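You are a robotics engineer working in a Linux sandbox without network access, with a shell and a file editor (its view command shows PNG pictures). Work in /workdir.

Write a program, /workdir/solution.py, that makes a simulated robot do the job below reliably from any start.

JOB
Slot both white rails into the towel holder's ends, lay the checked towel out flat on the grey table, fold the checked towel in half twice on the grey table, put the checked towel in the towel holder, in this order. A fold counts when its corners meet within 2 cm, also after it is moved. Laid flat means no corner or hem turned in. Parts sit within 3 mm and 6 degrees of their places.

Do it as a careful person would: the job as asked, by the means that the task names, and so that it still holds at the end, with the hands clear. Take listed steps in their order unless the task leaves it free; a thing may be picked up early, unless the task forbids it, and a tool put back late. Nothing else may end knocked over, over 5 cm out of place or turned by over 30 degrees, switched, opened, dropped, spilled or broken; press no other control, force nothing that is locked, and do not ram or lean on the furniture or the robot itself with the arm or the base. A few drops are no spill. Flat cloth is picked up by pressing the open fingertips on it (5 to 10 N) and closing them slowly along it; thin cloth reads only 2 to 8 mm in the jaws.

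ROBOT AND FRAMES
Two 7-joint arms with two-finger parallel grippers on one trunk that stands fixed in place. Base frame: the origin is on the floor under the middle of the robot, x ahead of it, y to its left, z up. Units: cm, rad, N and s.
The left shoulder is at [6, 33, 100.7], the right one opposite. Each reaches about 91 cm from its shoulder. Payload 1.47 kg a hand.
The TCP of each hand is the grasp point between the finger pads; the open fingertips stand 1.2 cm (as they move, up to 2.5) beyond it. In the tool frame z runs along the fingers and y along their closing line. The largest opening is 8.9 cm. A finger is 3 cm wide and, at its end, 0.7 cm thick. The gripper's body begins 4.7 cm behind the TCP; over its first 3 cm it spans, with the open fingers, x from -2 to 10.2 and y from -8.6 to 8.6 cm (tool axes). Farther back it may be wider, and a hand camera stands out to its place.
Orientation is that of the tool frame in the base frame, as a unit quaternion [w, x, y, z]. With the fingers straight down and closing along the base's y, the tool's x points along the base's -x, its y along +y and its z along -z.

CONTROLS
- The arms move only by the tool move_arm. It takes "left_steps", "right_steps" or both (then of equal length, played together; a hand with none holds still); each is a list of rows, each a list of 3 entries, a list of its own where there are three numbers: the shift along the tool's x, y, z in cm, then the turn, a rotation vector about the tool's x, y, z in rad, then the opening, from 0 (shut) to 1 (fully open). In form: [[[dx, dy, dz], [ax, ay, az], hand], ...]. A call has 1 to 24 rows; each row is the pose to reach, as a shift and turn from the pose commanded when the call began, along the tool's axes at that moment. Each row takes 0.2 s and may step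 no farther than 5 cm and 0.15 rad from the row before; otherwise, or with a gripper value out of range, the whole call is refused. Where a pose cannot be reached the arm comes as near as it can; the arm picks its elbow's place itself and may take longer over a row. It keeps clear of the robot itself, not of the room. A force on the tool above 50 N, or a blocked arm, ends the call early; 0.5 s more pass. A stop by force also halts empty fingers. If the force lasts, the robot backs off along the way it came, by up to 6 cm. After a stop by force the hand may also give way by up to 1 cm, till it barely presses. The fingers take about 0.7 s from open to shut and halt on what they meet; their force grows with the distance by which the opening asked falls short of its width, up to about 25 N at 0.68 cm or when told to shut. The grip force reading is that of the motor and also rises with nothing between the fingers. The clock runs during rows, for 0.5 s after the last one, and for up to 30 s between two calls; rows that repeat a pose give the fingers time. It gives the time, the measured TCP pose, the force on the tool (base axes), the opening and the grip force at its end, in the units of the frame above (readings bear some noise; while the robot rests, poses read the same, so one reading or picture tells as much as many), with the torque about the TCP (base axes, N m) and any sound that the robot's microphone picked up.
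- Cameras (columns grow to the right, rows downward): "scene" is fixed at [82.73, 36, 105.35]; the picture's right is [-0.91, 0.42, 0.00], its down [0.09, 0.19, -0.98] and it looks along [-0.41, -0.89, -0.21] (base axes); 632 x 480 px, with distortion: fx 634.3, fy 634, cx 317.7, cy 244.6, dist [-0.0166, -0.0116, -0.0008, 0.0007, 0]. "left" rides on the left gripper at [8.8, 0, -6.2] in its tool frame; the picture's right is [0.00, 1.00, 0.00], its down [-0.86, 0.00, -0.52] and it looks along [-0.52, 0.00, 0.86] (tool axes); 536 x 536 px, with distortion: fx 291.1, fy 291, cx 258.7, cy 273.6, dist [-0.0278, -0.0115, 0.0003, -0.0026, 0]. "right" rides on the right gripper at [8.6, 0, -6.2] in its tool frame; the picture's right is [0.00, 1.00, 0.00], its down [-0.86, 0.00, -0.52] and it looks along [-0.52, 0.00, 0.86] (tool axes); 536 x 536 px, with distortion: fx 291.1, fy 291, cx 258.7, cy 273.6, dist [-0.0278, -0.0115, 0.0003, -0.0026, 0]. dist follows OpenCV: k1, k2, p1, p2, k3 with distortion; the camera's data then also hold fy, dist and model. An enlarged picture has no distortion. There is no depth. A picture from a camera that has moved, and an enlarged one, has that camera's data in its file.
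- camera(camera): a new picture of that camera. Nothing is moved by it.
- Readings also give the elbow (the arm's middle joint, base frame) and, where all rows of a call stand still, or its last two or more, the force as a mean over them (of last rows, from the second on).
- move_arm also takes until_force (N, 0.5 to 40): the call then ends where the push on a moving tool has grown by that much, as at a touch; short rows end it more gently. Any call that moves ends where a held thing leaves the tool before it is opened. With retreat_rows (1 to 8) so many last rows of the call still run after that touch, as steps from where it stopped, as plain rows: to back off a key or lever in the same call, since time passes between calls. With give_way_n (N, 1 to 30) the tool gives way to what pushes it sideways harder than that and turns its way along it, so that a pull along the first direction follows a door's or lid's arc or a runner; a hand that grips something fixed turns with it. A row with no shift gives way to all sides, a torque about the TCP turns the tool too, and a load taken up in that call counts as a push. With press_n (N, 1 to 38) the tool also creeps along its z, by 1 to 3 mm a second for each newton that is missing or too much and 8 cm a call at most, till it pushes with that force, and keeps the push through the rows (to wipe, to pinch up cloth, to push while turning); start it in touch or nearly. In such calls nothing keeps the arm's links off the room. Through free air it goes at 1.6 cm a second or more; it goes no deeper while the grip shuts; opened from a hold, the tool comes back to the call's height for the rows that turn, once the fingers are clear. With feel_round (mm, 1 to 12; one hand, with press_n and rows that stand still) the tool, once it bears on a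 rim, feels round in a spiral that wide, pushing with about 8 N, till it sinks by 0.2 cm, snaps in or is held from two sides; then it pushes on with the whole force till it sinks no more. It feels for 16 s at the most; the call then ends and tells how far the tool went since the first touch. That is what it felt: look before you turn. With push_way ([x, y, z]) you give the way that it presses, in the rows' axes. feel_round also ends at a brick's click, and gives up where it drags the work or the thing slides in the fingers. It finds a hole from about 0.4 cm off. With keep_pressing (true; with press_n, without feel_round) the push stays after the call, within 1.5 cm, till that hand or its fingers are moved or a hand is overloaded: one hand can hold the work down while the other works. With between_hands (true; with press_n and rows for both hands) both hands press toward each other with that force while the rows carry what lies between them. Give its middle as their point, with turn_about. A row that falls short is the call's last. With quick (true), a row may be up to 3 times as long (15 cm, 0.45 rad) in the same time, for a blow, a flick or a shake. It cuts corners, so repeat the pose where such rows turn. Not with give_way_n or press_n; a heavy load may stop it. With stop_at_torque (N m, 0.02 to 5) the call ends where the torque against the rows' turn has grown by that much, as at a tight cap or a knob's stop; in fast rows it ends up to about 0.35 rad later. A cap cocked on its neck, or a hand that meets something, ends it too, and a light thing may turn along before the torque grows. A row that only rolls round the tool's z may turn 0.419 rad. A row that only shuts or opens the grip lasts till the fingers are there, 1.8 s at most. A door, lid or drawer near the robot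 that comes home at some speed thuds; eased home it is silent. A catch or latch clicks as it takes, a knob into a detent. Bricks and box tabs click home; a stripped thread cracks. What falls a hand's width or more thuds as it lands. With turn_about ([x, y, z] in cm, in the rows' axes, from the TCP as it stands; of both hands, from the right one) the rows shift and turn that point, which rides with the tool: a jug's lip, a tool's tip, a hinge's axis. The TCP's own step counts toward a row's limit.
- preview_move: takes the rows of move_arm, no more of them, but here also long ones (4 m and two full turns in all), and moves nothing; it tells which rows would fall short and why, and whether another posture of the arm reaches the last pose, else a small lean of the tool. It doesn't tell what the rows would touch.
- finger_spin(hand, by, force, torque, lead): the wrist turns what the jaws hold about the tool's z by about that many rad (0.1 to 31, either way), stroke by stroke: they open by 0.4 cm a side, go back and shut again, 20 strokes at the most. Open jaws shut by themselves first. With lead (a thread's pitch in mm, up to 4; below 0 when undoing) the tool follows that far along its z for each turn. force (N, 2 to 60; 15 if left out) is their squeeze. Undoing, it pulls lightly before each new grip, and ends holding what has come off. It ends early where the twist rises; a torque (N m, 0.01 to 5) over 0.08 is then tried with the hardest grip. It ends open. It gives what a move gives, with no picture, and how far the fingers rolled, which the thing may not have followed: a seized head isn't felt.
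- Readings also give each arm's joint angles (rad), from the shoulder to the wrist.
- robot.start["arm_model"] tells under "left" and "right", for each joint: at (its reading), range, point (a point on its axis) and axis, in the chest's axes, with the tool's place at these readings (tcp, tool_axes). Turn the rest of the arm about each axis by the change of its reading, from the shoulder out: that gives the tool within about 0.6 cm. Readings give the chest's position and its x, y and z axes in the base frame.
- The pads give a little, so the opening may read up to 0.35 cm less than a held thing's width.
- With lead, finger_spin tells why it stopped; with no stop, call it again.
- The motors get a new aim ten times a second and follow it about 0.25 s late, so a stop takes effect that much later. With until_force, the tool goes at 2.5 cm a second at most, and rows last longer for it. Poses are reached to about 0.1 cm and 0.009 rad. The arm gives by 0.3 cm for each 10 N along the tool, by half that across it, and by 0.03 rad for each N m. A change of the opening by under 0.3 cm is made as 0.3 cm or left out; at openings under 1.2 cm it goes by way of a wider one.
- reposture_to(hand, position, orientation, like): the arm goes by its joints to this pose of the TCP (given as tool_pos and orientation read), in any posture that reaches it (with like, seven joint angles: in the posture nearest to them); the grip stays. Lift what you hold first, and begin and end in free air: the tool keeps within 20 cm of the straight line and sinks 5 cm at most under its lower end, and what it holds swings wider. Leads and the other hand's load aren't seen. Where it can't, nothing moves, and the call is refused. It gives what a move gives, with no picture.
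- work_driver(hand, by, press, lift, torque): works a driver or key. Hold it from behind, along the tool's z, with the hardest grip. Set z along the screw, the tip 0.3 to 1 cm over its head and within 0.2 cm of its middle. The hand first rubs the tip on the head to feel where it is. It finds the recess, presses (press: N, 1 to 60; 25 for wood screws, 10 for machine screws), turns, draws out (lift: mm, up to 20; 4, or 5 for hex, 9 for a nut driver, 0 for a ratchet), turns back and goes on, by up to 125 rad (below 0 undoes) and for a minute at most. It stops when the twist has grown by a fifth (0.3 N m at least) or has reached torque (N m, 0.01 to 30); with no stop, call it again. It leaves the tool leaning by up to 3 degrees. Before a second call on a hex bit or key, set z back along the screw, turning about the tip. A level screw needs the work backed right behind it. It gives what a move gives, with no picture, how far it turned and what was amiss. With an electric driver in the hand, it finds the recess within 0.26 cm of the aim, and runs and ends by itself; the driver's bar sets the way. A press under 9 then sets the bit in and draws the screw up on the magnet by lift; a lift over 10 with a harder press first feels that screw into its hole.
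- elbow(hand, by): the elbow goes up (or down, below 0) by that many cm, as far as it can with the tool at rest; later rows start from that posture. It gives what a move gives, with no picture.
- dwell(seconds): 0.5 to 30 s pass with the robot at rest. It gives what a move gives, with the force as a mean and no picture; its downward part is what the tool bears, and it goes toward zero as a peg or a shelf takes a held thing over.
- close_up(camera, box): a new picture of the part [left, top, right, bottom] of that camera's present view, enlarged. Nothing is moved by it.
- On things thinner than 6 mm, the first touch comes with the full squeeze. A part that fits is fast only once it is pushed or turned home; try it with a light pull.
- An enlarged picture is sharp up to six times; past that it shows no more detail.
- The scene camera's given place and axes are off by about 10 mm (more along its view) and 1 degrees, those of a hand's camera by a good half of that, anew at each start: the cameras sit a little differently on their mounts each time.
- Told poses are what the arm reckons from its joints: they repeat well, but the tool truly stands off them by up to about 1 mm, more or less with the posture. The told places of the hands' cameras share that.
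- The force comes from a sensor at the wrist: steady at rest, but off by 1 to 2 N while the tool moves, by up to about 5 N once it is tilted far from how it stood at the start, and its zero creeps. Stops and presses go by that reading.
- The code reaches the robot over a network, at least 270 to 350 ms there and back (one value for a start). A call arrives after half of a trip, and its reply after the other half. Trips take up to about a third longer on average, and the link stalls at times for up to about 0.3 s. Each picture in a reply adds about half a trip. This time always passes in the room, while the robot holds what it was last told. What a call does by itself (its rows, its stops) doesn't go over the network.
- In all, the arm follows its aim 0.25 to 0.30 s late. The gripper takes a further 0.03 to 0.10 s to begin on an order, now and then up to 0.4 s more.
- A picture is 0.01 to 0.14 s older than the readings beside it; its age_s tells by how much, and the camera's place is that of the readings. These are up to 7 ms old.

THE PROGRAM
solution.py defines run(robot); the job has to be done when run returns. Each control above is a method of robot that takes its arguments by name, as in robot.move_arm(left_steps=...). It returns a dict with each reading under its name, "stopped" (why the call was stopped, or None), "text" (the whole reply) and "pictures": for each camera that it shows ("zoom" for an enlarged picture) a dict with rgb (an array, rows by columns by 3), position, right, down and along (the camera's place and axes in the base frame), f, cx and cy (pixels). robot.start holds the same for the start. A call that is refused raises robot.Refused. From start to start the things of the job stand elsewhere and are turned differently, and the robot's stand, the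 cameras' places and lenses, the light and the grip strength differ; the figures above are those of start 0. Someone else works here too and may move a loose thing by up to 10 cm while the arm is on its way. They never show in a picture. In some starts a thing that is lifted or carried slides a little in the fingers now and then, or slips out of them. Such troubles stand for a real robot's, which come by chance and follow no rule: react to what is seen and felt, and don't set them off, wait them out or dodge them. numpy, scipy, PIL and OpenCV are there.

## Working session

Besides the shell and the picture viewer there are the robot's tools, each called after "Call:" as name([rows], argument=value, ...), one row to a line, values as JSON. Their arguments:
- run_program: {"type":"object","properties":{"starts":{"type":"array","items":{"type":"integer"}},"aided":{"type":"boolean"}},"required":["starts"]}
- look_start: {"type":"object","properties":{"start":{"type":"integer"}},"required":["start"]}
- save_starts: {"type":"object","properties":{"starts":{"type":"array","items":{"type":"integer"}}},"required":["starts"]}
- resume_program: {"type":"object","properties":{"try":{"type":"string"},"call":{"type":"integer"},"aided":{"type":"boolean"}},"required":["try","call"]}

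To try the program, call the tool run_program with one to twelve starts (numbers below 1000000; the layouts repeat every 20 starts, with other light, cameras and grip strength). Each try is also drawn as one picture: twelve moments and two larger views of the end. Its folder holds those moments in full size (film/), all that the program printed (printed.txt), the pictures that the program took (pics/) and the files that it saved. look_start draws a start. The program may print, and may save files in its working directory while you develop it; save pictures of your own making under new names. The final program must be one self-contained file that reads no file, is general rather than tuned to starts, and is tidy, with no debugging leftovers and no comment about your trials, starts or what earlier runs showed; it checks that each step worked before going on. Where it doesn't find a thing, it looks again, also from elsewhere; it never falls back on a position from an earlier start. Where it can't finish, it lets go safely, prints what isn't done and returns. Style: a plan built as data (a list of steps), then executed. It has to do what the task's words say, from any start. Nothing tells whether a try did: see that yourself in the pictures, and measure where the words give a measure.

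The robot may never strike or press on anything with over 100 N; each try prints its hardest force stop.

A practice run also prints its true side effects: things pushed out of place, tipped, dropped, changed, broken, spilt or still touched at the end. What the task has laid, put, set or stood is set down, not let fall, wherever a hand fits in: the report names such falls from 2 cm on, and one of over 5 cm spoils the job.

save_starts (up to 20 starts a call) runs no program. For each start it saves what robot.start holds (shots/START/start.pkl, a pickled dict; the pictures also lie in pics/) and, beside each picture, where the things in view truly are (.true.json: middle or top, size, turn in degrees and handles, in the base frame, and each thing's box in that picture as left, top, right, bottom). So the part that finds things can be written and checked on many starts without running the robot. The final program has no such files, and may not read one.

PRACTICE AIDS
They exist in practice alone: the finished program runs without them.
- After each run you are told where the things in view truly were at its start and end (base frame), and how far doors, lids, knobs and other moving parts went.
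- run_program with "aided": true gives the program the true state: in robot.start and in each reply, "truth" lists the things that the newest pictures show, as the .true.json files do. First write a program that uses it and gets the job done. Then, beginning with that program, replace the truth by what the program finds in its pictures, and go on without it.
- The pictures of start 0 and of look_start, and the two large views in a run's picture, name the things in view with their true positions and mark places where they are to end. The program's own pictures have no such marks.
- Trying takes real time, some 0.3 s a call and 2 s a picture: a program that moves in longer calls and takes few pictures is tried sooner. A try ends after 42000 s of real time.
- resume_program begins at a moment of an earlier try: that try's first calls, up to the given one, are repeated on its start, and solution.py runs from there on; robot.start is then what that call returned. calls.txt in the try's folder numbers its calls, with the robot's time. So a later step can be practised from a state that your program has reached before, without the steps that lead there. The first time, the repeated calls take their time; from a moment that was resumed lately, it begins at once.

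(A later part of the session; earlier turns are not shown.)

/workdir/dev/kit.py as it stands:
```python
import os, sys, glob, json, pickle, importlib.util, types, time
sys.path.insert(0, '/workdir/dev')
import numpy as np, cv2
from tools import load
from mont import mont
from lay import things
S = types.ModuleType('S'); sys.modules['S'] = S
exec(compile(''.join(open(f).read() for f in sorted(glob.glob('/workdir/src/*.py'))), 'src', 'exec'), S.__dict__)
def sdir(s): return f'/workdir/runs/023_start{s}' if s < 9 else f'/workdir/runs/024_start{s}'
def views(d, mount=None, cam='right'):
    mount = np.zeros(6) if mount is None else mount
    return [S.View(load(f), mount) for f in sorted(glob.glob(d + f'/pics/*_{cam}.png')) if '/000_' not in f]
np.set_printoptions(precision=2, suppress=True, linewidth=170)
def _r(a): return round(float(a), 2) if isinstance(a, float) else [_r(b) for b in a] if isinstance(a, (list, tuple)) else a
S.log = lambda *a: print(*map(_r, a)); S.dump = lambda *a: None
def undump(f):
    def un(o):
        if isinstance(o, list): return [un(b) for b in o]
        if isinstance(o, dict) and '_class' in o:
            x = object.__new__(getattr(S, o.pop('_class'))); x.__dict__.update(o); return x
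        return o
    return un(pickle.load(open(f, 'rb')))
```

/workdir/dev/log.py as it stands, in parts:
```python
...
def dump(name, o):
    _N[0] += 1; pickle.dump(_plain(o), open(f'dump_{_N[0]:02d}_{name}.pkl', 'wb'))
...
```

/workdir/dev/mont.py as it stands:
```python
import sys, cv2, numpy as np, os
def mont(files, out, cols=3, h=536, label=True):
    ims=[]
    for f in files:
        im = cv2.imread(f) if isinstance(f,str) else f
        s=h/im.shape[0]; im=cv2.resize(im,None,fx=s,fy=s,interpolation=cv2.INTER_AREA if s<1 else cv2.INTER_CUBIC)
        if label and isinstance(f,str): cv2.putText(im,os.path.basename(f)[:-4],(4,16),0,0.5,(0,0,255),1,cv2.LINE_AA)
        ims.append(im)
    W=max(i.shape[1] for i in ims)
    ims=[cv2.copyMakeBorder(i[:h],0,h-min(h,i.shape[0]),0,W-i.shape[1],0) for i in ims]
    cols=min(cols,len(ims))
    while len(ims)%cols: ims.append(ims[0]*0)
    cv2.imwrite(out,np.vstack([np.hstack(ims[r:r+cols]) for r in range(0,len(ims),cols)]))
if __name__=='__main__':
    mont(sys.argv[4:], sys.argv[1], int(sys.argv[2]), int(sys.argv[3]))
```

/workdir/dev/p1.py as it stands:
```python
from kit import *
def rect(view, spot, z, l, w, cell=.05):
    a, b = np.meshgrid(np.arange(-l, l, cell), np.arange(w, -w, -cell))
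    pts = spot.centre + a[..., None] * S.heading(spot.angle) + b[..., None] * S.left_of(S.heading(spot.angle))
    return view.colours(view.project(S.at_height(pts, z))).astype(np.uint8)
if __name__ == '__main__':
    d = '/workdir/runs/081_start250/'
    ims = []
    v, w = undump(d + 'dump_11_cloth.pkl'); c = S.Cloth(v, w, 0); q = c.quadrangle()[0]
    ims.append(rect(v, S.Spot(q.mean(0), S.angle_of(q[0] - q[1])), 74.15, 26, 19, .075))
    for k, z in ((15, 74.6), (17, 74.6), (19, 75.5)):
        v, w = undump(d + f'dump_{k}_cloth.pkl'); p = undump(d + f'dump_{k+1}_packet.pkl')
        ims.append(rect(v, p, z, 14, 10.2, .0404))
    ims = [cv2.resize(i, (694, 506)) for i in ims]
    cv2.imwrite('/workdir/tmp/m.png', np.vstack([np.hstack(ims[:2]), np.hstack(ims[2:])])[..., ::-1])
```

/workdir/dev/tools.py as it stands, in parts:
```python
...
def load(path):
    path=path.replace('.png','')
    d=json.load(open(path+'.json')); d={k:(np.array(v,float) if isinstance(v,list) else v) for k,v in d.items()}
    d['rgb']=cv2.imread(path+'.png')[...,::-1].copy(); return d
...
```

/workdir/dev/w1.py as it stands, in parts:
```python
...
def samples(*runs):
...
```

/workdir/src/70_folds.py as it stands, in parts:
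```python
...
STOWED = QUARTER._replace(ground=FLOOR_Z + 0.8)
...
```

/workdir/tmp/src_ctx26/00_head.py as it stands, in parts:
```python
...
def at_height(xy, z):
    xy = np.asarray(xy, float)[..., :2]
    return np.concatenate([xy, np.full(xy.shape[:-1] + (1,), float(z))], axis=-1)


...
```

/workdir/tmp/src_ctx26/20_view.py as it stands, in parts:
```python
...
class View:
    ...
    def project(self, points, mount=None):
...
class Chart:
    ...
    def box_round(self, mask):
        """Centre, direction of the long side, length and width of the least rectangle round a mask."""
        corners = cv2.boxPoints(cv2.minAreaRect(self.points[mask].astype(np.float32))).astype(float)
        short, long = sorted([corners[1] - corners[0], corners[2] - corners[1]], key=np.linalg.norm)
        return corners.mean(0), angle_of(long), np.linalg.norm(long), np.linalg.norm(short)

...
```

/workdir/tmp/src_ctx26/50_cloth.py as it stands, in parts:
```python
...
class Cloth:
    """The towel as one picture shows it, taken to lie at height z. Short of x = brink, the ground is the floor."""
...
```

View /workdir/tmp/m.png

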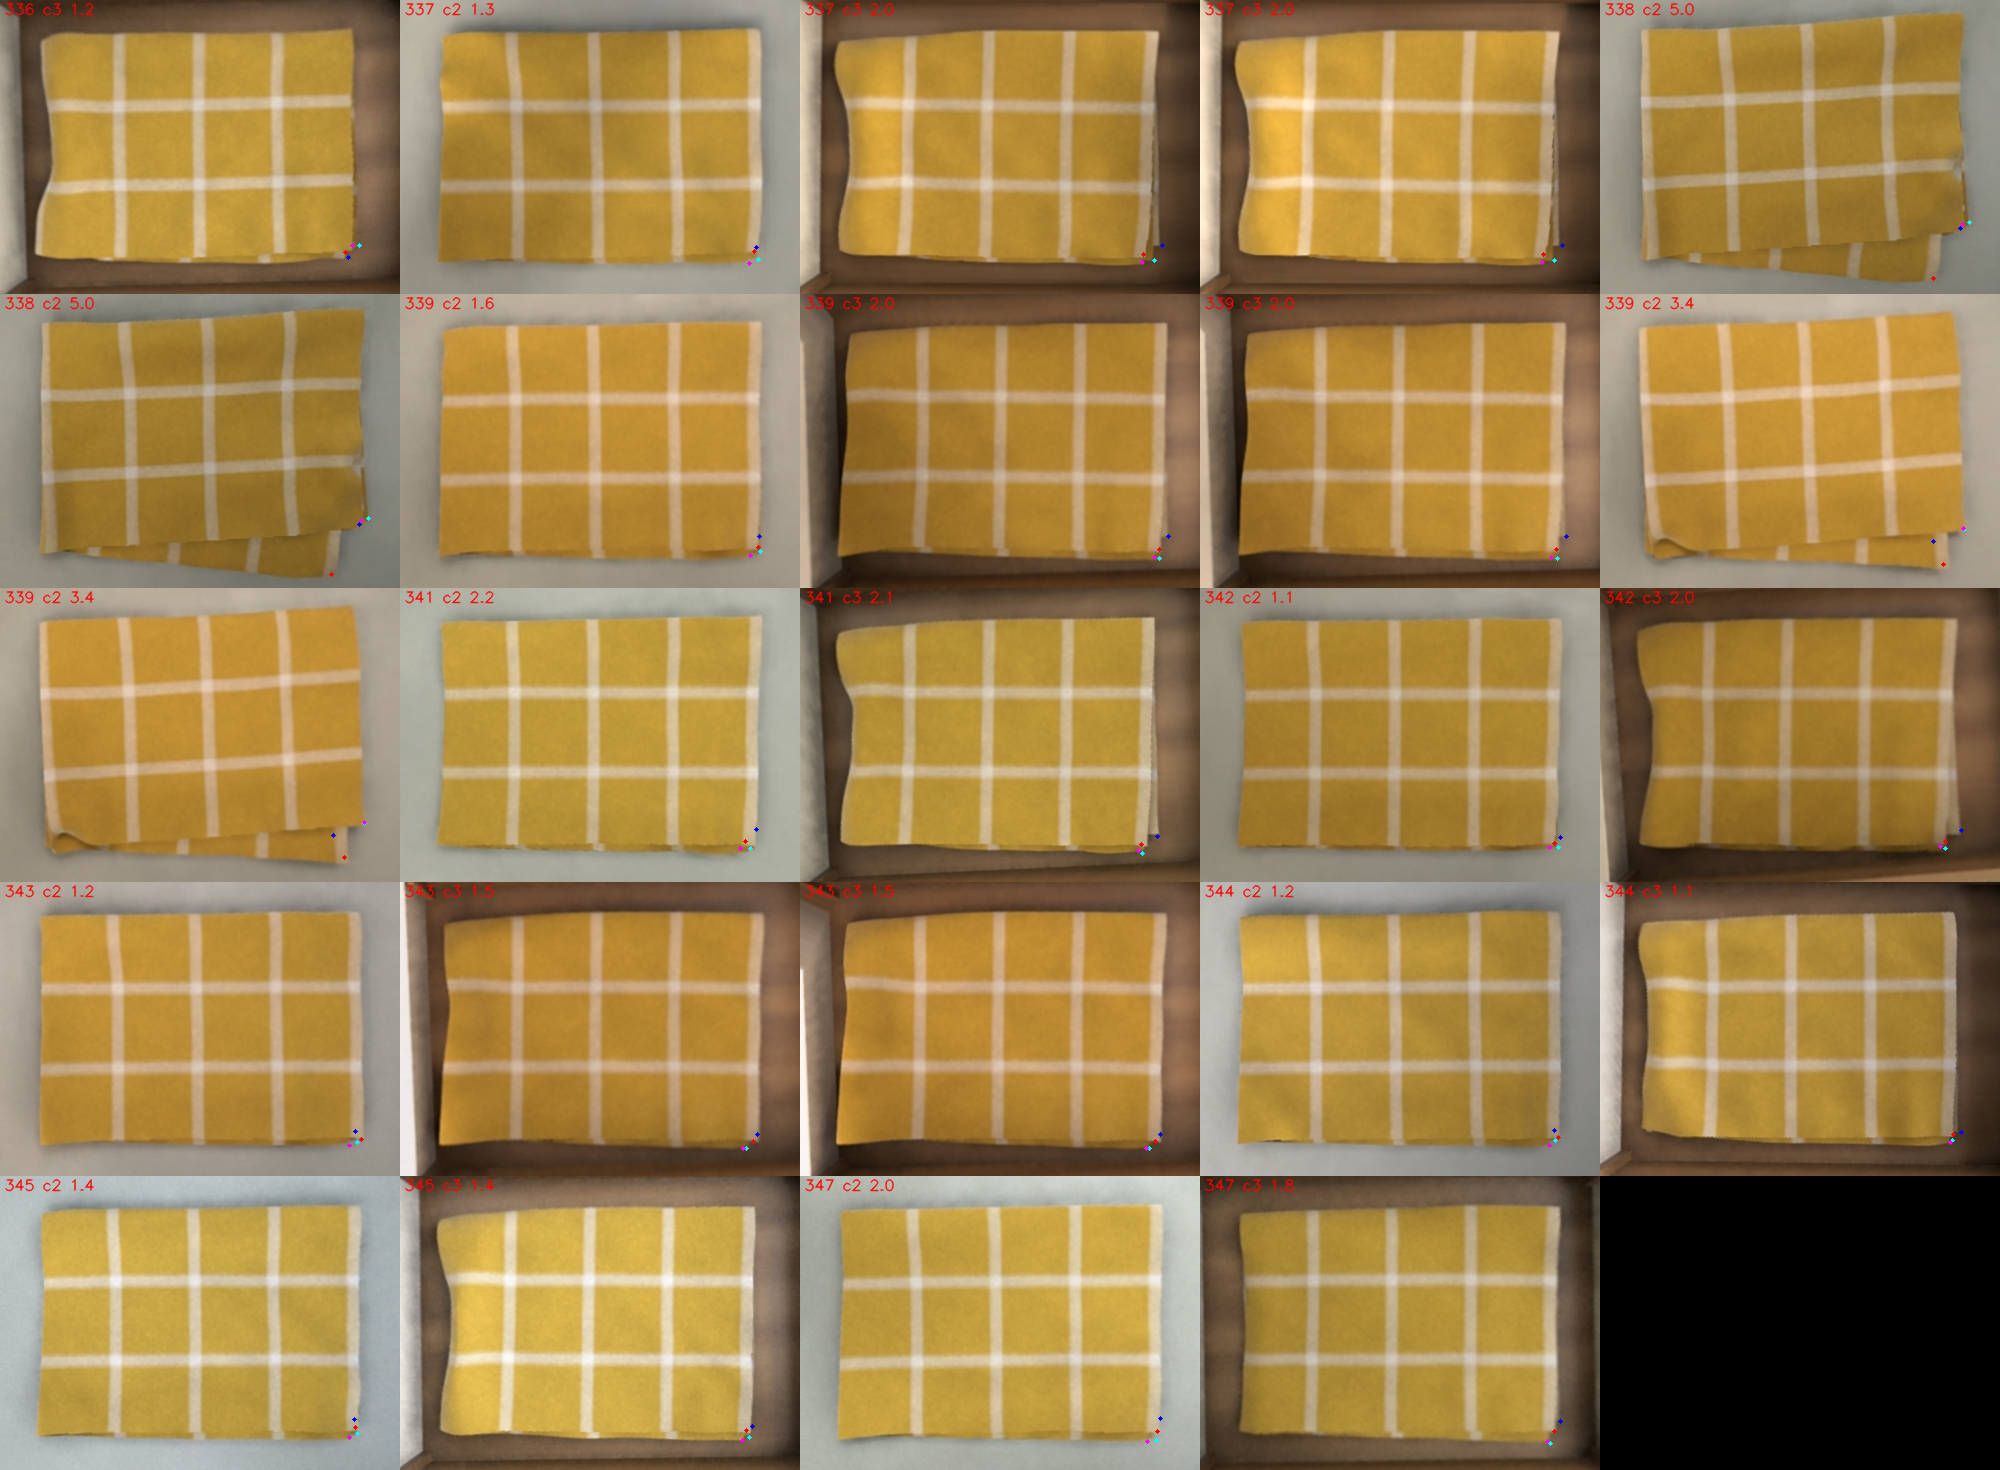

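```bash
cd /workdir; cat dev/w5.py; sed -n '/^class Cloth/,$p' src/50_cloth.py
```

```text
from kit import *
from w1 import samples
import math, multiprocessing as mp
S.truth=lambda *a:None
def un(o):
    if isinstance(o,list): return [un(b) for b in o]
    if isinstance(o,dict) and '_class' in o:
        x=object.__new__(getattr(S,o['_class'])); x.__dict__.update({k:un(v) for k,v in o.items() if k!='_class'}); return x
    return o
def one(s):
    out=[]; S.log=lambda *a:out.append(a)
    d=os.path.dirname(s['file']); n=int(s['file'].split('_')[-2])
    fs=sorted((f for f in glob.glob(d+'/dump_*_cloth.pkl') if int(f.split('_')[-2])<n),key=lambda f:-int(f.split('_')[-2]))
    flat=None
    for f in fs[:8]:
        try: c=S.Cloth(*undump(f),0)
        except S.Trouble: continue
        if c.area>1450: flat=c; break
    if flat is None: return None
    q=flat.quadrangle()[0]; ang=S.nearest_turn(S.angle_of(q[1]-q[0]),0)
    outline={'c1':S.HALF,'c3':S.STOWED}.get(s['kind'],S.QUARTER)
    sp=types.SimpleNamespace(table=types.SimpleNamespace(room=lambda *a:np.ones(1)))
    def obs(dist,z): sp.cloth=S.Cloth(*undump(s['file']),0,z); return sp.cloth
    sp.observe=obs
    fo=object.__new__(S.Folder); fo.spreader=sp; fo.margins=flat.stripes(ang).offsets
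    p=s['packet']; p=S.Spot(*p) if isinstance(p,tuple) else p
    if s['kind']=='c1':
        hem=S.angle_of(s['C'][:,:2].mean(0)-p.centre); p=S.Spot(p.centre,hem)
    fo.packet=p
    try: fo.check(outline); ok=True
    except S.Trouble: ok=False
    sp_=[a for a in out if a[0]=='spread'][0]
    top=s['C'][np.argmin(np.linalg.norm(s['C'][:,:2]-sp_[4],axis=1))]
    return s['run'],s['kind'],s['spread'],ok,round(sp_[1],1),round(sp_[3],1),fo.margins.round(2),round(np.linalg.norm(top[:2]-sp_[4]),1)
if __name__=='__main__':
    L=list(samples(*sys.argv[1:])) if len(sys.argv)>1 else pickle.load(open('/workdir/tmp/samples.pkl','rb'))
    with mp.Pool(4) as P: R=[r for r in P.map(one,L) if r]
    for r in sorted(R,key=lambda r:(r[1],r[2])):
        if os.environ.get("ALL") or len(sys.argv)>1 or (r[2]<=2)!=r[3] or r[2]>2: print(*r)
    print(len(R),'false rejects',sum(r[2]<=2 and not r[3] for r in R),'misses',sum(r[2]>2 and r[3] for r in R))
    M=np.array([r[6] for r in R]); print(np.unique(M.round(1),axis=0).tolist())
class Cloth:
    """The towel as one picture shows it, taken to lie at height z. Short of x = brink, the ground is the floor."""

    def __init__(self, view, near, brink, z=CLOTH_Z):
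        self.chart = chart = Chart(near, 42, 0.14)
        self.tones, seen = chart.draw(view, z)
        self.yellow = is_yellow(self.tones) & seen
        warmth = ndimage.gaussian_filter(self.tones[..., 0] + self.tones[..., 1], 0.7)
        light, share = (ndimage.gaussian_filter(layer, 7) for layer in (self.tones[..., 2] * self.yellow, 1.0 * self.yellow))
        striped = ((warmth > 0.13) & (self.tones[..., 0] < 0.18) & ((self.tones[..., 2] + 0.25) * share > light) &
                   chart.grown(self.yellow, 1.2) & seen & (chart.points[..., 0] > brink + 1))
        mask = (striped | self.yellow) & (warmth > cv2.dilate(warmth, chart.disc(0.3)) / 2)
        patches = chart.patches(chart.tidy(mask, 0.55, 0.15), 25)
        if not patches:
            raise Trouble("the towel is not in sight")
        self.mask = ndimage.binary_fill_holes(patches[0])
        self.area = self.mask.sum() * chart.cell**2
        self.centre = chart.points[self.mask].mean(0)
        self.unseen = chart.grown(~seen, 0.8)
        self.cut_at = chart.points[self.mask & self.unseen]
        self.outline = self._trace()

    def _trace(self):
        """Evenly spaced points round the towel, anticlockwise."""
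        contour = max(cv2.findContours(self.mask.astype(np.uint8), cv2.RETR_EXTERNAL, cv2.CHAIN_APPROX_NONE)[0], key=len)
        points = ndimage.gaussian_filter1d(self.chart.place(contour[:, 0]), 1.2, axis=0, mode="wrap")
        if cv2.contourArea(points.astype(np.float32), oriented=True) < 0:
            points = points[::-1]
        run = np.concatenate([[0], np.cumsum(np.linalg.norm(np.diff(points, axis=0), axis=1))])
        return np.stack([np.interp(np.arange(0, run[-1], OUTLINE_STEP), run, column) for column in points.T], axis=1)

    def at(self, layer, points):
        column, row = np.moveaxis(np.clip(self.chart.pixel(points).round().astype(int), 0, self.chart.size - 1), -1, 0)
        return layer[row, column]

    def corners(self):
        """The pointed places of the outline, the most corner-like first."""
        span = round(2.5 / OUTLINE_STEP)
        before, after = self.outline - np.roll(self.outline, span, 0), np.roll(self.outline, -span, 0) - self.outline
        turns = np.arctan2(before[:, 0] * after[:, 1] - before[:, 1] * after[:, 0], (before * after).sum(1))
        peaks = np.flatnonzero((turns > 0.7) & (turns == ndimage.maximum_filter1d(turns, 2 * span, mode="wrap")))
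        return sorted((self._corner(k) for k in peaks if not self.at(self.unseen, self.outline[k])),
                      key=lambda corner: corner.flaw)

    def _corner(self, index):
        """A true corner is square and sharp, and holds one plain, evenly lit check with a stripe on each side."""
        steps = np.arange(round(0.7 / OUTLINE_STEP), round(5.5 / OUTLINE_STEP))
        lines = [fit_line(self.outline.take(index + side * steps, axis=0, mode="wrap")) for side in (1, -1)]
        edges, tip = np.array([line[1] for line in lines]), self.outline[index]
        bluntness = np.linalg.norm(crossing(*lines) - tip)
        if bluntness < 1.2:
            tip = crossing(*lines)
        grid = tip + np.moveaxis(np.meshgrid(*[np.arange(1.2, 6.7, 0.2)] * 2, indexing="ij"), 0, -1) @ edges
        yellow, light = self.at(self.yellow, grid), self.at(self.tones[..., 2], grid)
        flaws = [abs(edges[0] @ edges[1]) / 0.4, max(line[2] for line in lines) / 0.3, bluntness / 1.5,
                 (1 - yellow[:12, :12].mean()) / 0.2, light[:12, :12].std() / 0.15,
                 yellow[12:, :12].mean(1).min(), yellow[:12, 12:].mean(0).min()]
        return Corner(tip, edges, float(np.linalg.norm(flaws)))

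    def tip_toward(self, way):
        """The most corner-like place at the end of the towel that reaches farthest this way."""
        tip = self.outline[np.argmax(self.outline @ way)]
        for corner in self.corners():
            if (tip - corner.tip) @ way < (6 if corner.flaw < TRUE_CORNER else 1.5):
                return corner
        around = self.chart.points[self.mask]
        inward = angle_of(around[np.linalg.norm(around - tip, axis=1) < 6].mean(0) - tip)
        return Corner(tip, np.array([heading(inward - PI / 4), heading(inward + PI / 4)]), 3.0)

    def side_line(self, start, way, length):
        """The line that fits the outline beside a stretch from start along way, and how far the outline covers that."""
        offsets = self.outline - start
        along = offsets @ way
        near = np.flatnonzero((along > 1) & (along < length) & (abs(offsets @ left_of(way)) < 0.7 + 0.12 * along))
        if len(near) < 10:
            return (start, way, math.inf), 0.0
        return fit_line(self.outline[near[np.argsort(along[near])]]), len(near) * OUTLINE_STEP

    def hem_toward(self, way):
        """The middle of a hem that lies open this way, facing outward, or None. Its corners may be turned in a little."""
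        for corner, side in itertools.product(self.corners(), (1, -1)):
            along = corner.edges[0 if side > 0 else 1]
            if corner.flaw > TRUE_CORNER + 1 or side * left_of(along) @ way > -0.75:
                continue
            (point, along, scatter), covered = self.side_line(corner.tip, along, TOWEL_WIDTH - 6)
            outward = -side * left_of(along)
            start = point + along * ((corner.tip - point) @ along)
            band = (self.outline[abs((self.outline - start) @ outward + 4) < 4] - start) @ along
            first = max(band.min(), -2) if corner.flaw > 1 else 0
            log("hem?", corner.tip, corner.flaw, scatter, covered, band.max() - first)
            if scatter < 0.75 and covered > TOWEL_WIDTH - 12 and -3.5 < band.max() - first - TOWEL_WIDTH < 1.5:
                return Spot(start + along * (first + TOWEL_WIDTH / 2), angle_of(outward))
        return None

    def gap_to(self, point):
        return np.linalg.norm(self.outline - point, axis=1).min()

    def quadrangle(self):
        """The corners of the four-sided figure that fits the outline, anticlockwise from the start of a long side.

        Also gives how far the outline strays from that figure.
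        """
        corners = rectangle(*self.chart.box_round(self.mask))
        for _ in range(3):
            lines = []
            for start, end in zip(corners, np.roll(corners, -1, 0)):
                along = (self.outline - start) @ unit(end - start)
                aside = abs((self.outline - start) @ left_of(unit(end - start)))
                near = (along > 1.5) & (along < np.linalg.norm(end - start) - 1.5) & (aside < 4)
                if near.sum() < 10:
                    return corners, math.inf
                lines.append(fit_line(self.outline[near]))
            corners = np.array([crossing(lines[k - 1], lines[k]) for k in range(4)])
        border = np.concatenate([np.linspace(start, end, 40) for start, end in zip(corners, np.roll(corners, -1, 0))])
        gaps = np.linalg.norm(border[:, None] - self.outline, axis=2)
        return corners, max(gaps.min(1).max(), gaps.min(0).max() - 0.3)

    def stripes(self, ahead):
        """The two sets of stripes near the outline's corner that lies ahead and to the right.

        Each set has a way that leads inward across it, and an offset from that corner. stray is the white area that is in neither.
        """
        chart, corners, yellowness = self.chart, self.quadrangle()[0], self.tones[..., 1]
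        corner = corners[np.argmax(corners @ heading(ahead - PI / 4))]
        near = ~chart.grown(~self.mask, 1.0) & (np.linalg.norm(chart.points - corner, axis=-1) < 19)
        white = chart.points[near & (yellowness < 0.6 * np.median(yellowness[self.mask]))] - corner
        ways, offsets = np.zeros((2, 2)), np.zeros(2)
        for k, inward in enumerate((ahead + PI, ahead + PI / 2)):
            trials = [heading(inward + turn) for turn in np.linspace(-0.12, 0.12, 49)]
            counts = np.array([np.histogram(white @ way % CHECK_SIZE, 120, (0, CHECK_SIZE))[0] for way in trials], float)
            best, place = np.unravel_index(ndimage.gaussian_filter1d(counts, 6, mode="wrap").argmax(), counts.shape)
            ways[k], offsets[k] = trials[best], (place + 0.5) / 120 * CHECK_SIZE
        off_stripe = abs((white @ ways.T - offsets + CHECK_SIZE / 2) % CHECK_SIZE - CHECK_SIZE / 2).min(1) > 0.7
        return Stripes(corner, ways, offsets, off_stripe.sum() * chart.cell**2)


@dataclass
class Spot:
    """A place on the table with a direction that counts as ahead."""
    centre: np.ndarray
    angle: float

    def at(self, ahead, left=0.0):
        return self.centre + ahead * heading(self.angle) + left * left_of(heading(self.angle))

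    def moved(self, ahead, left=0.0):
        return Spot(self.at(ahead, left), self.angle)

    def locate(self, point):
        """How far ahead and to the left a point lies."""
        offset = np.asarray(point)[:2] - self.centre
        return offset @ heading(self.angle), offset @ left_of(heading(self.angle))

    def border(self, behind, ahead, right, left):
        corners = [self.at(-behind, -right), self.at(ahead, -right), self.at(ahead, left), self.at(-behind, left)]
        return np.concatenate([np.linspace(corners[k - 1], corners[k], 24) for k in range(4)])


class Table:
    """Where the table top is free, as far as it has been seen."""

    def __init__(self, views, near, holder):
        self.chart = chart = Chart(near, 52, 0.5)
        seen_at_all, taken = np.zeros((2, chart.size, chart.size), bool)
        edges = []
        for view in views:
            tones, seen = chart.draw(view)
            towel = chart.grown(chart.tidy(is_yellow(tones) & seen, 1.0, 0.5), 2.0)
            taken |= seen & ~towel & (np.linalg.norm(tones[..., :2], axis=-1) > 0.17)
            seen_at_all |= seen
            edges += self._edges(tones, seen & ~towel, near)
        if not edges:
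            raise Trouble("the table's edge is not in sight")
        self.edge = max(edges)
        taken = chart.tidy(taken, 1.0, 1.0) | ~seen_at_all
        box = chart.fill(rectangle(holder.centre, holder.angle, *HOLDER_SIZE[:2]))
        brink = chart.points[..., 0] < self.edge
        tall = taken & seen_at_all & ~chart.grown(box, 6) & ~chart.grown(brink, 2)
        self._to = {"anything": self._distances(taken | box | brink), "low things": self._distances(tall | box),
                    "tall things": self._distances(tall)}

    def _edges(self, tones, seen, near):
        """The x of every long, sharp step between the robot and the given place; the last is the table's edge."""
        steps = np.linalg.norm(tones[3:] - tones[:-3], axis=-1)
        steps = ndimage.maximum_filter1d(steps, 3, axis=0)
        usable = seen[3:] & seen[:-3] & (abs(self.chart.points[3:, :, 1] - near[1]) < 22)
        return [x for x, row, use in zip(self.chart.points[:, 0, 0], steps, usable)
                if x < near[0] - 10 and use.sum() > 50 and np.percentile(row[use], 35) > 0.12]

    def _distances(self, taken):
        return self.chart.cell * (ndimage.distance_transform_edt(~taken) - ndimage.distance_transform_edt(taken))

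    def room(self, points, to="anything"):
        """How far the points are from things on the table; "anything" takes in the table's edge."""
        column, row = np.moveaxis(np.clip(self.chart.pixel(points).round().astype(int), 0, self.chart.size - 1), -1, 0)
        return self._to[to][row, column]

    def spots(self, turns, zones, spans):
        """Places for a piece of work, the best first, each well apart from the ones before.

        turns is the range of their direction, against the mean direction of the two arms. Each zone names what
        to keep clear of, by how much, and how far the work extends behind, ahead, to the right and to the left.
        Each span names a point of the robot, a point ahead and to the left of the spot, and a range of distances.
        """
        centres = self.chart.points[::2, ::2].reshape(-1, 2)
        centres = centres[self.room(centres) > 8]
        natural = np.mean([np.arctan2(*(centres - SHOULDER[hand][:2]).T[::-1]) for hand in HANDS], axis=0)
        angles, costs = np.radians(np.arange(-60, 61, 4)), []
        for angle in angles:
            spot = Spot(np.zeros(2), angle)
            cost = 150 * excess(angle - natural, *turns)**2 + 3 * (angle - natural - np.mean(turns))**2
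            for to, wanted, extent in zones:
                cost += 40 * np.maximum(1 - self.room(centres[:, None] + spot.border(*extent), to).min(1) / wanted, 0)**2
            for anchor, point, least, most in spans:
                cost += excess(np.linalg.norm(centres + spot.at(*point) - anchor[:2], axis=1), least, most)**2 / 6
            costs.append(cost)
        costs = np.array(costs)
        for _ in range(12):
            k, j = np.unravel_index(costs.argmin(), costs.shape)
            log("spot", centres[j], math.degrees(angles[k]), float(costs[k, j]), [float(self.room(Spot(centres[j], angles[k]).border(*extent), to).min()) for to, _, extent in zones], np.array([np.linalg.norm(Spot(centres[j], angles[k]).at(*point) - anchor[:2]) for anchor, point, _, _ in spans]).round())
            yield Spot(centres[j], angles[k])
            costs[np.hypot(30 * (angles[:, None] - angles[k]), np.linalg.norm(centres - centres[j], axis=1)) < 4] = np.inf
```

```bash
cd /workdir/dev; cat > x2.py <<'EOF'
from kit import *
from w1 import samples
import cv2
ims=[]
for s in samples(*sys.argv[1:]):
    if s['kind']!='c3': continue
    v,near=undump(s['file']); c=S.Cloth(v,near,0,S.STOWED.ground)
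    L,W=c.chart.box_round(c.mask)[2:]
    print(s['run'],s['spread'],round(L,1),round(W,1))
    if L>24.6 or os.environ.get('ALL'):
        im=np.ascontiguousarray(v.rgb[...,::-1]) if hasattr(v,'rgb') else None
        if im is None: print(v.__dict__.keys())
        for p in v.project(S.at_height(c.outline,S.STOWED.ground)): cv2.circle(im,tuple(int(x) for x in p),1,(0,0,255),-1)
        ims.append(im)
if ims: cv2.imwrite('/workdir/tmp/m.png',np.hstack(ims[:4]))
EOF
python3 x2.py 105; grep -n "def is_yellow" -A6 ../src/*.py
```

```text
105_start336 1.2 23.9 17.4
105_start337 2.0 24.4 17.5
105_start337 2.0 24.2 17.5
105_start339 2.0 26.0 17.8
105_start339 2.0 26.2 17.8
105_start341 2.1 23.9 17.6
105_start342 2.0 24.0 17.6
105_start343 1.5 26.2 18.0
105_start343 1.5 26.1 17.8
105_start344 1.1 23.8 17.5
105_start345 1.4 24.2 17.5
105_start347 1.8 23.9 17.7
../src/50_cloth.py:11:def is_yellow(tones):
../src/50_cloth.py-12-    return (tones[..., 1] > 0.38) & (tones[..., 1] > 1.9 * tones[..., 0])
../src/50_cloth.py-13-
../src/50_cloth.py-14-
../src/50_cloth.py-15-def fit_line(points):
../src/50_cloth.py-16-    """A point on the line through the points, its direction from the first to the last, and their scatter."""
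../src/50_cloth.py-17-    middle = points.mean(0)
```

View /workdir/tmp/m.png

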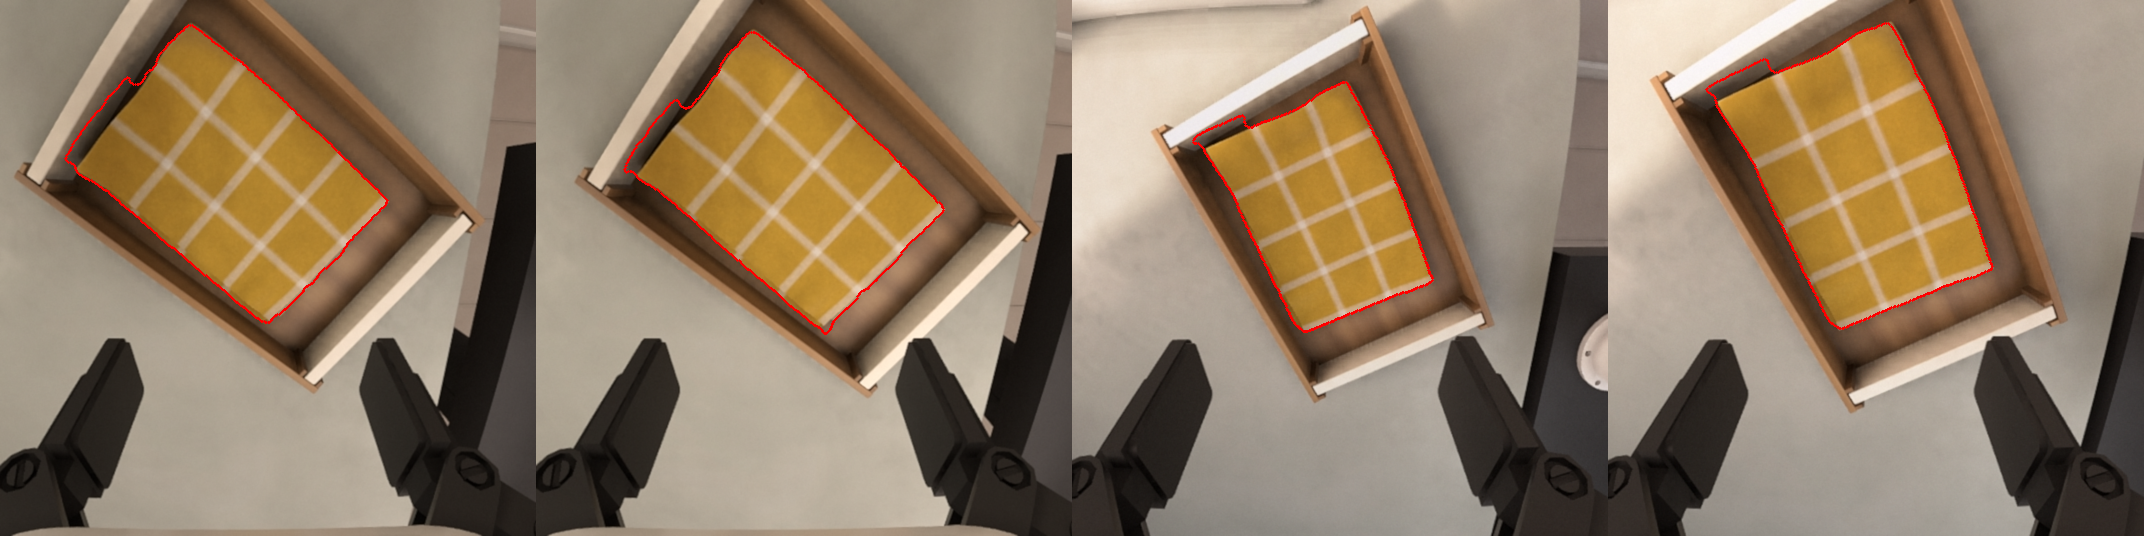

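```bash
cd /workdir; cat dev/w1.py | head -30; cd dev; ls -la ../tmp/samples.pkl; python3 - <<'EOF'
from kit import *
from w1 import samples
L=pickle.load(open('/workdir/tmp/samples.pkl','rb')); print(len(L), sorted({s['run'][:3] for s in L}), L[0].keys(), type(L[0]['packet']))
N=list(samples('102','105'))
for s in N:
    if not isinstance(s['packet'],tuple): s['packet']=(s['packet'].centre,s['packet'].angle)
L=[s for s in L if s['run'][:3] not in('102','105')]+N
pickle.dump(L,open('/workdir/tmp/samples.pkl','wb')); print(len(L))
EOF
time ALL=1 python3 w5.py > ../tmp/base.txt; grep -v " c1 " ../tmp/base.txt | awk '{print $1,$2,$3,$4,$5,$6}' | sed 's/_start/:/' | paste - - - - | cut -c1-200; tail -2 ../tmp/base.txt | head -1
```

```text
"""packet checks with their true corners"""
from kit import *
from p1 import rect
import re
def samples(*runs):
    for d in sorted(sum([glob.glob(f'/workdir/runs/{a}*') for a in runs],[])):
        try: L=open(d+'/log.txt').read().splitlines()
        except: continue
        packs=sorted(glob.glob(d+'/dump_*_packet.pkl'),key=lambda f:int(f.split('_')[-2]))
        P=[undump(f) for f in packs]
        step=''; used=0
        for i,l in enumerate(L):
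            if l.startswith('STEP'): step=l
            if l.startswith('folded') and i+1<len(L) and 'pairs' in L[i+1]:
                v=np.array([float(x) for x in re.findall(r'-?\d+\.\d*|inf',l)][7:15]).reshape(4,2)
                k=next((k for k in range(used,len(P)) if np.linalg.norm(P[k].centre-v.mean(0))<0.02),None)
                if k is None: continue
                used=k+1
                t=[float(x) for x in re.findall(r'-?\d+\.\d*',L[i+1])]
                C=np.array(t[:12]).reshape(4,3)+[t[12],t[13],74]
                n=int(packs[k].split('_')[-2])
                kind='c1' if 'first' in step else 'c2' if 'second' in step else 'c3' if 'lies folded' in step else 'sl'
                yield dict(run=d[14:],kind=kind,C=C,packet=P[k],file=f'{d}/dump_{n-1:02d}_cloth.pkl',quad=v,spread=max(t[-6:]) if kind!='c1' else max(t[-6:-4]))
if __name__=='__main__':
    kinds=sys.argv[1].split(','); ims=[]
    for s in samples(*sys.argv[2:]):
        if s['kind'] not in kinds: continue
        p,C=s['packet'],s['C']; view=undump(s['file'])[0]
        loc=np.array([[*p.locate(c),c[2]-74] for c in C]); o=np.argsort(-loc[:,2])
        print(s['run'],s['kind'],s['spread'],'  '.join('%d:(%5.1f %5.1f %3.1f)'%(k,*loc[k]) for k in range(4)))
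-rw-r--r-- 1 agent agent 61475 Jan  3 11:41 ../tmp/samples.pkl
151 ['078', '081', '082', '084', '091', '094'] dict_keys(['run', 'kind', 'C', 'packet', 'file', 'quad', 'spread']) <class 'tuple'>
235
091:306 c2 0.9 True 1.0 0.0	078:228 c2 1.1 True 0.9 0.0	091:301 c2 1.1 True 1.3 0.0	091:307 c2 1.1 True 1.2 0.0
094:316 c2 1.1 True 1.1 0.0	105:342 c2 1.1 True 1.0 0.2	105:343 c2 1.2 True 1.1 0.0	105:344 c2 1.2 True 1.4 0.0
078:235 c2 1.3 True 1.1 0.0	094:317 c2 1.3 True 1.4 0.0	105:337 c2 1.3 True 1.1 0.0	081:243 c2 1.4 True 1.4 0.0
081:247 c2 1.4 True 1.4 0.0	081:247 c2 1.4 True 1.5 0.0	084:283 c2 1.4 True 1.8 0.0	091:303 c2 1.4 True 1.1 0.0
094:315 c2 1.4 True 1.4 0.1	094:323 c2 1.4 True 1.3 0.0	102:324 c2 1.4 True 1.2 0.0	105:345 c2 1.4 True 1.1 0.0
084:283 c2 1.5 True 1.4 0.0	091:300 c2 1.5 True 1.1 0.0	091:311 c2 1.5 True 1.5 0.0	094:314 c2 1.5 True 1.5 0.0
094:319 c2 1.5 True 1.5 0.3	102:327 c2 1.5 True 1.2 0.0	082:273 c2 1.6 True 1.9 0.0	094:312 c2 1.6 True 1.3 0.0
094:321 c2 1.6 True 1.3 0.0	105:339 c2 1.6 True 1.6 0.0	081:250 c2 1.7 True 1.0 0.1	102:325 c2 1.7 True 1.1 0.0
102:325 c2 1.8 True 1.4 0.0	102:334 c2 1.8 True 1.5 0.0	102:332 c2 1.9 True 1.3 0.0	105:347 c2 2.0 True 1.2 0.0
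091:308 c2 2.1 True 1.3 0.0	105:341 c2 2.2 True 1.6 0.0	102:335 c2 2.5 False 2.4 0.0	102:335 c2 2.5 False 2.3 0.1
082:266 c2 2.7 False 2.3 0.0	082:260 c2 2.8 True 1.3 0.0	082:267 c2 2.8 True 1.2 0.0	082:272 c2 2.8 True 1.2 0.1
094:320 c2 2.8 True 2.1 0.0	082:272 c2 2.9 True 1.2 0.0	082:272 c2 3.0 True 1.4 0.0	094:312 c2 3.0 True 1.5 0.0
094:313 c2 3.3 False 2.5 0.0	105:339 c2 3.4 False 3.4 0.0	105:339 c2 3.4 False 3.3 0.0	102:330 c2 3.7 True 1.7 0.0
091:302 c2 4.5 False 3.5 0.1	094:318 c2 4.6 True 1.6 0.0	105:338 c2 5.0 False 4.5 0.3	105:338 c2 5.0 False 4.6 0.3
094:322 c2 6.0 False 2.3 1.4	078:227 c2 21.8 False 0.4 4.0	081:244 c2 22.1 False 0.6 6.9	078:228 c3 1.1 True 1.3 0.0
105:344 c3 1.1 True 1.6 0.0	105:336 c3 1.2 True 1.2 0.0	091:303 c3 1.4 True 1.7 1.2	091:306 c3 1.4 True 1.9 0.5
094:312 c3 1.4 False 2.2 0.0	094:316 c3 1.4 True 1.4 0.1	094:317 c3 1.4 True 1.7 0.0	105:345 c3 1.4 True 1.6 0.0
078:235 c3 1.5 True 1.2 0.0	094:314 c3 1.5 True 1.8 0.3	105:343 c3 1.5 False 2.1 0.0	105:343 c3 1.5 False 2.1 0.0
091:300 c3 1.6 True 1.9 4.4	091:311 c3 1.7 True 1.8 0.0	105:347 c3 1.8 True 1.8 0.0	102:327 c3 2.0 False 2.4 0.0
102:327 c3 2.0 False 2.5 0.0	105:339 c3 2.0 False 2.3 0.1	105:339 c3 2.0 False 2.5 0.0	105:342 c3 2.0 True 2.0 0.1
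105:341 c3 2.1 True 2.0 0.0	102:334 c3 2.2 False 2.8 0.4	102:334 c3 2.2 False 3.1 0.1	081:250 c3 2.3 True 1.9 0.1
102:332 c3 2.5 True 1.8 0.0	102:330 c3 2.7 False 3.1 0.0	102:330 c3 2.7 False 3.1 0.0	094:320 c3 2.8 False 3.3 0.0
094:320 c3 2.8 False 3.3 0.0	094:323 c3 2.8 False 2.8 0.5	082:272 c3 2.9 True 1.7 0.0	082:267 c3 3.0 False 2.7 0.0
094:313 c3 3.1 False 3.3 0.0	094:313 c3 3.1 False 3.3 0.0	102:324 c3 3.3 False 2.7 0.0	102:324 c3 3.3 False 2.7 0.1
094:315 c3 3.7 False 3.6 2.4	094:315 c3 3.7 False 3.6 2.3	094:319 c3 4.4 False 3.7 1.0	094:318 c3 5.3 False 2.6 0.0
094:322 c3 5.9 False 3.6 5.0	094:322 c3 5.9 False 3.6 5.2	094:312 c3 7.4 False 6.1 19.8	094:312 c3 7.4 False 5.5 19.2
094:321 c3 13.3 False 1.2 9.8	081:243 c3 13.7 False 1.9 30.5	091:306 sl 1.0 True 1.1 0.0	105:342 sl 1.0 True 1.0 0.0
078:228 sl 1.1 True 0.9 0.0	094:316 sl 1.2 True 1.0 0.0	094:317 sl 1.2 True 1.3 0.0	105:337 sl 1.2 True 1.1 0.0
105:343 sl 1.2 True 1.0 0.0	105:344 sl 1.2 True 1.4 0.0	081:243 sl 1.3 True 1.4 0.0	078:235 sl 1.4 True 1.0 0.0
081:247 sl 1.4 True 1.4 0.0	084:283 sl 1.4 True 1.2 0.0	091:300 sl 1.4 True 1.1 0.0	091:303 sl 1.4 True 1.0 0.0
094:315 sl 1.4 True 1.3 0.0	094:323 sl 1.4 True 1.2 0.0	091:311 sl 1.5 True 1.4 0.0	094:314 sl 1.5 True 1.5 0.0
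102:324 sl 1.5 True 1.3 0.0	105:345 sl 1.5 True 1.0 0.0	094:312 sl 1.6 True 1.3 0.0	094:319 sl 1.6 True 1.5 0.3
102:327 sl 1.6 True 1.3 0.0	105:339 sl 1.6 True 1.5 0.0	094:321 sl 1.7 True 1.2 0.0	102:325 sl 1.7 True 1.0 0.0
102:325 sl 1.7 True 1.4 0.0	081:250 sl 1.8 True 1.2 0.0	102:332 sl 1.9 True 1.2 0.0	102:334 sl 1.9 True 1.5 0.0
105:347 sl 2.0 True 1.2 0.0	105:341 sl 2.1 True 1.6 0.0	082:267 sl 2.8 True 1.4 0.0	094:320 sl 2.8 True 2.0 0.0
082:272 sl 2.9 True 1.3 0.0	094:312 sl 3.0 True 1.5 0.0	094:313 sl 3.2 False 2.4 0.0	102:330 sl 3.6 True 1.7 0.0
094:318 sl 4.6 True 1.9 0.0	094:322 sl 6.0 True 2.1 0.5	229 false rejects 9 misses 38	[[0.0, 4.5], [0.0, 5.0], [0.1, 4.7],
229 false rejects 9 misses 38
real	1m8.530s
user	2m0.782s
sys	0m6.524s
```

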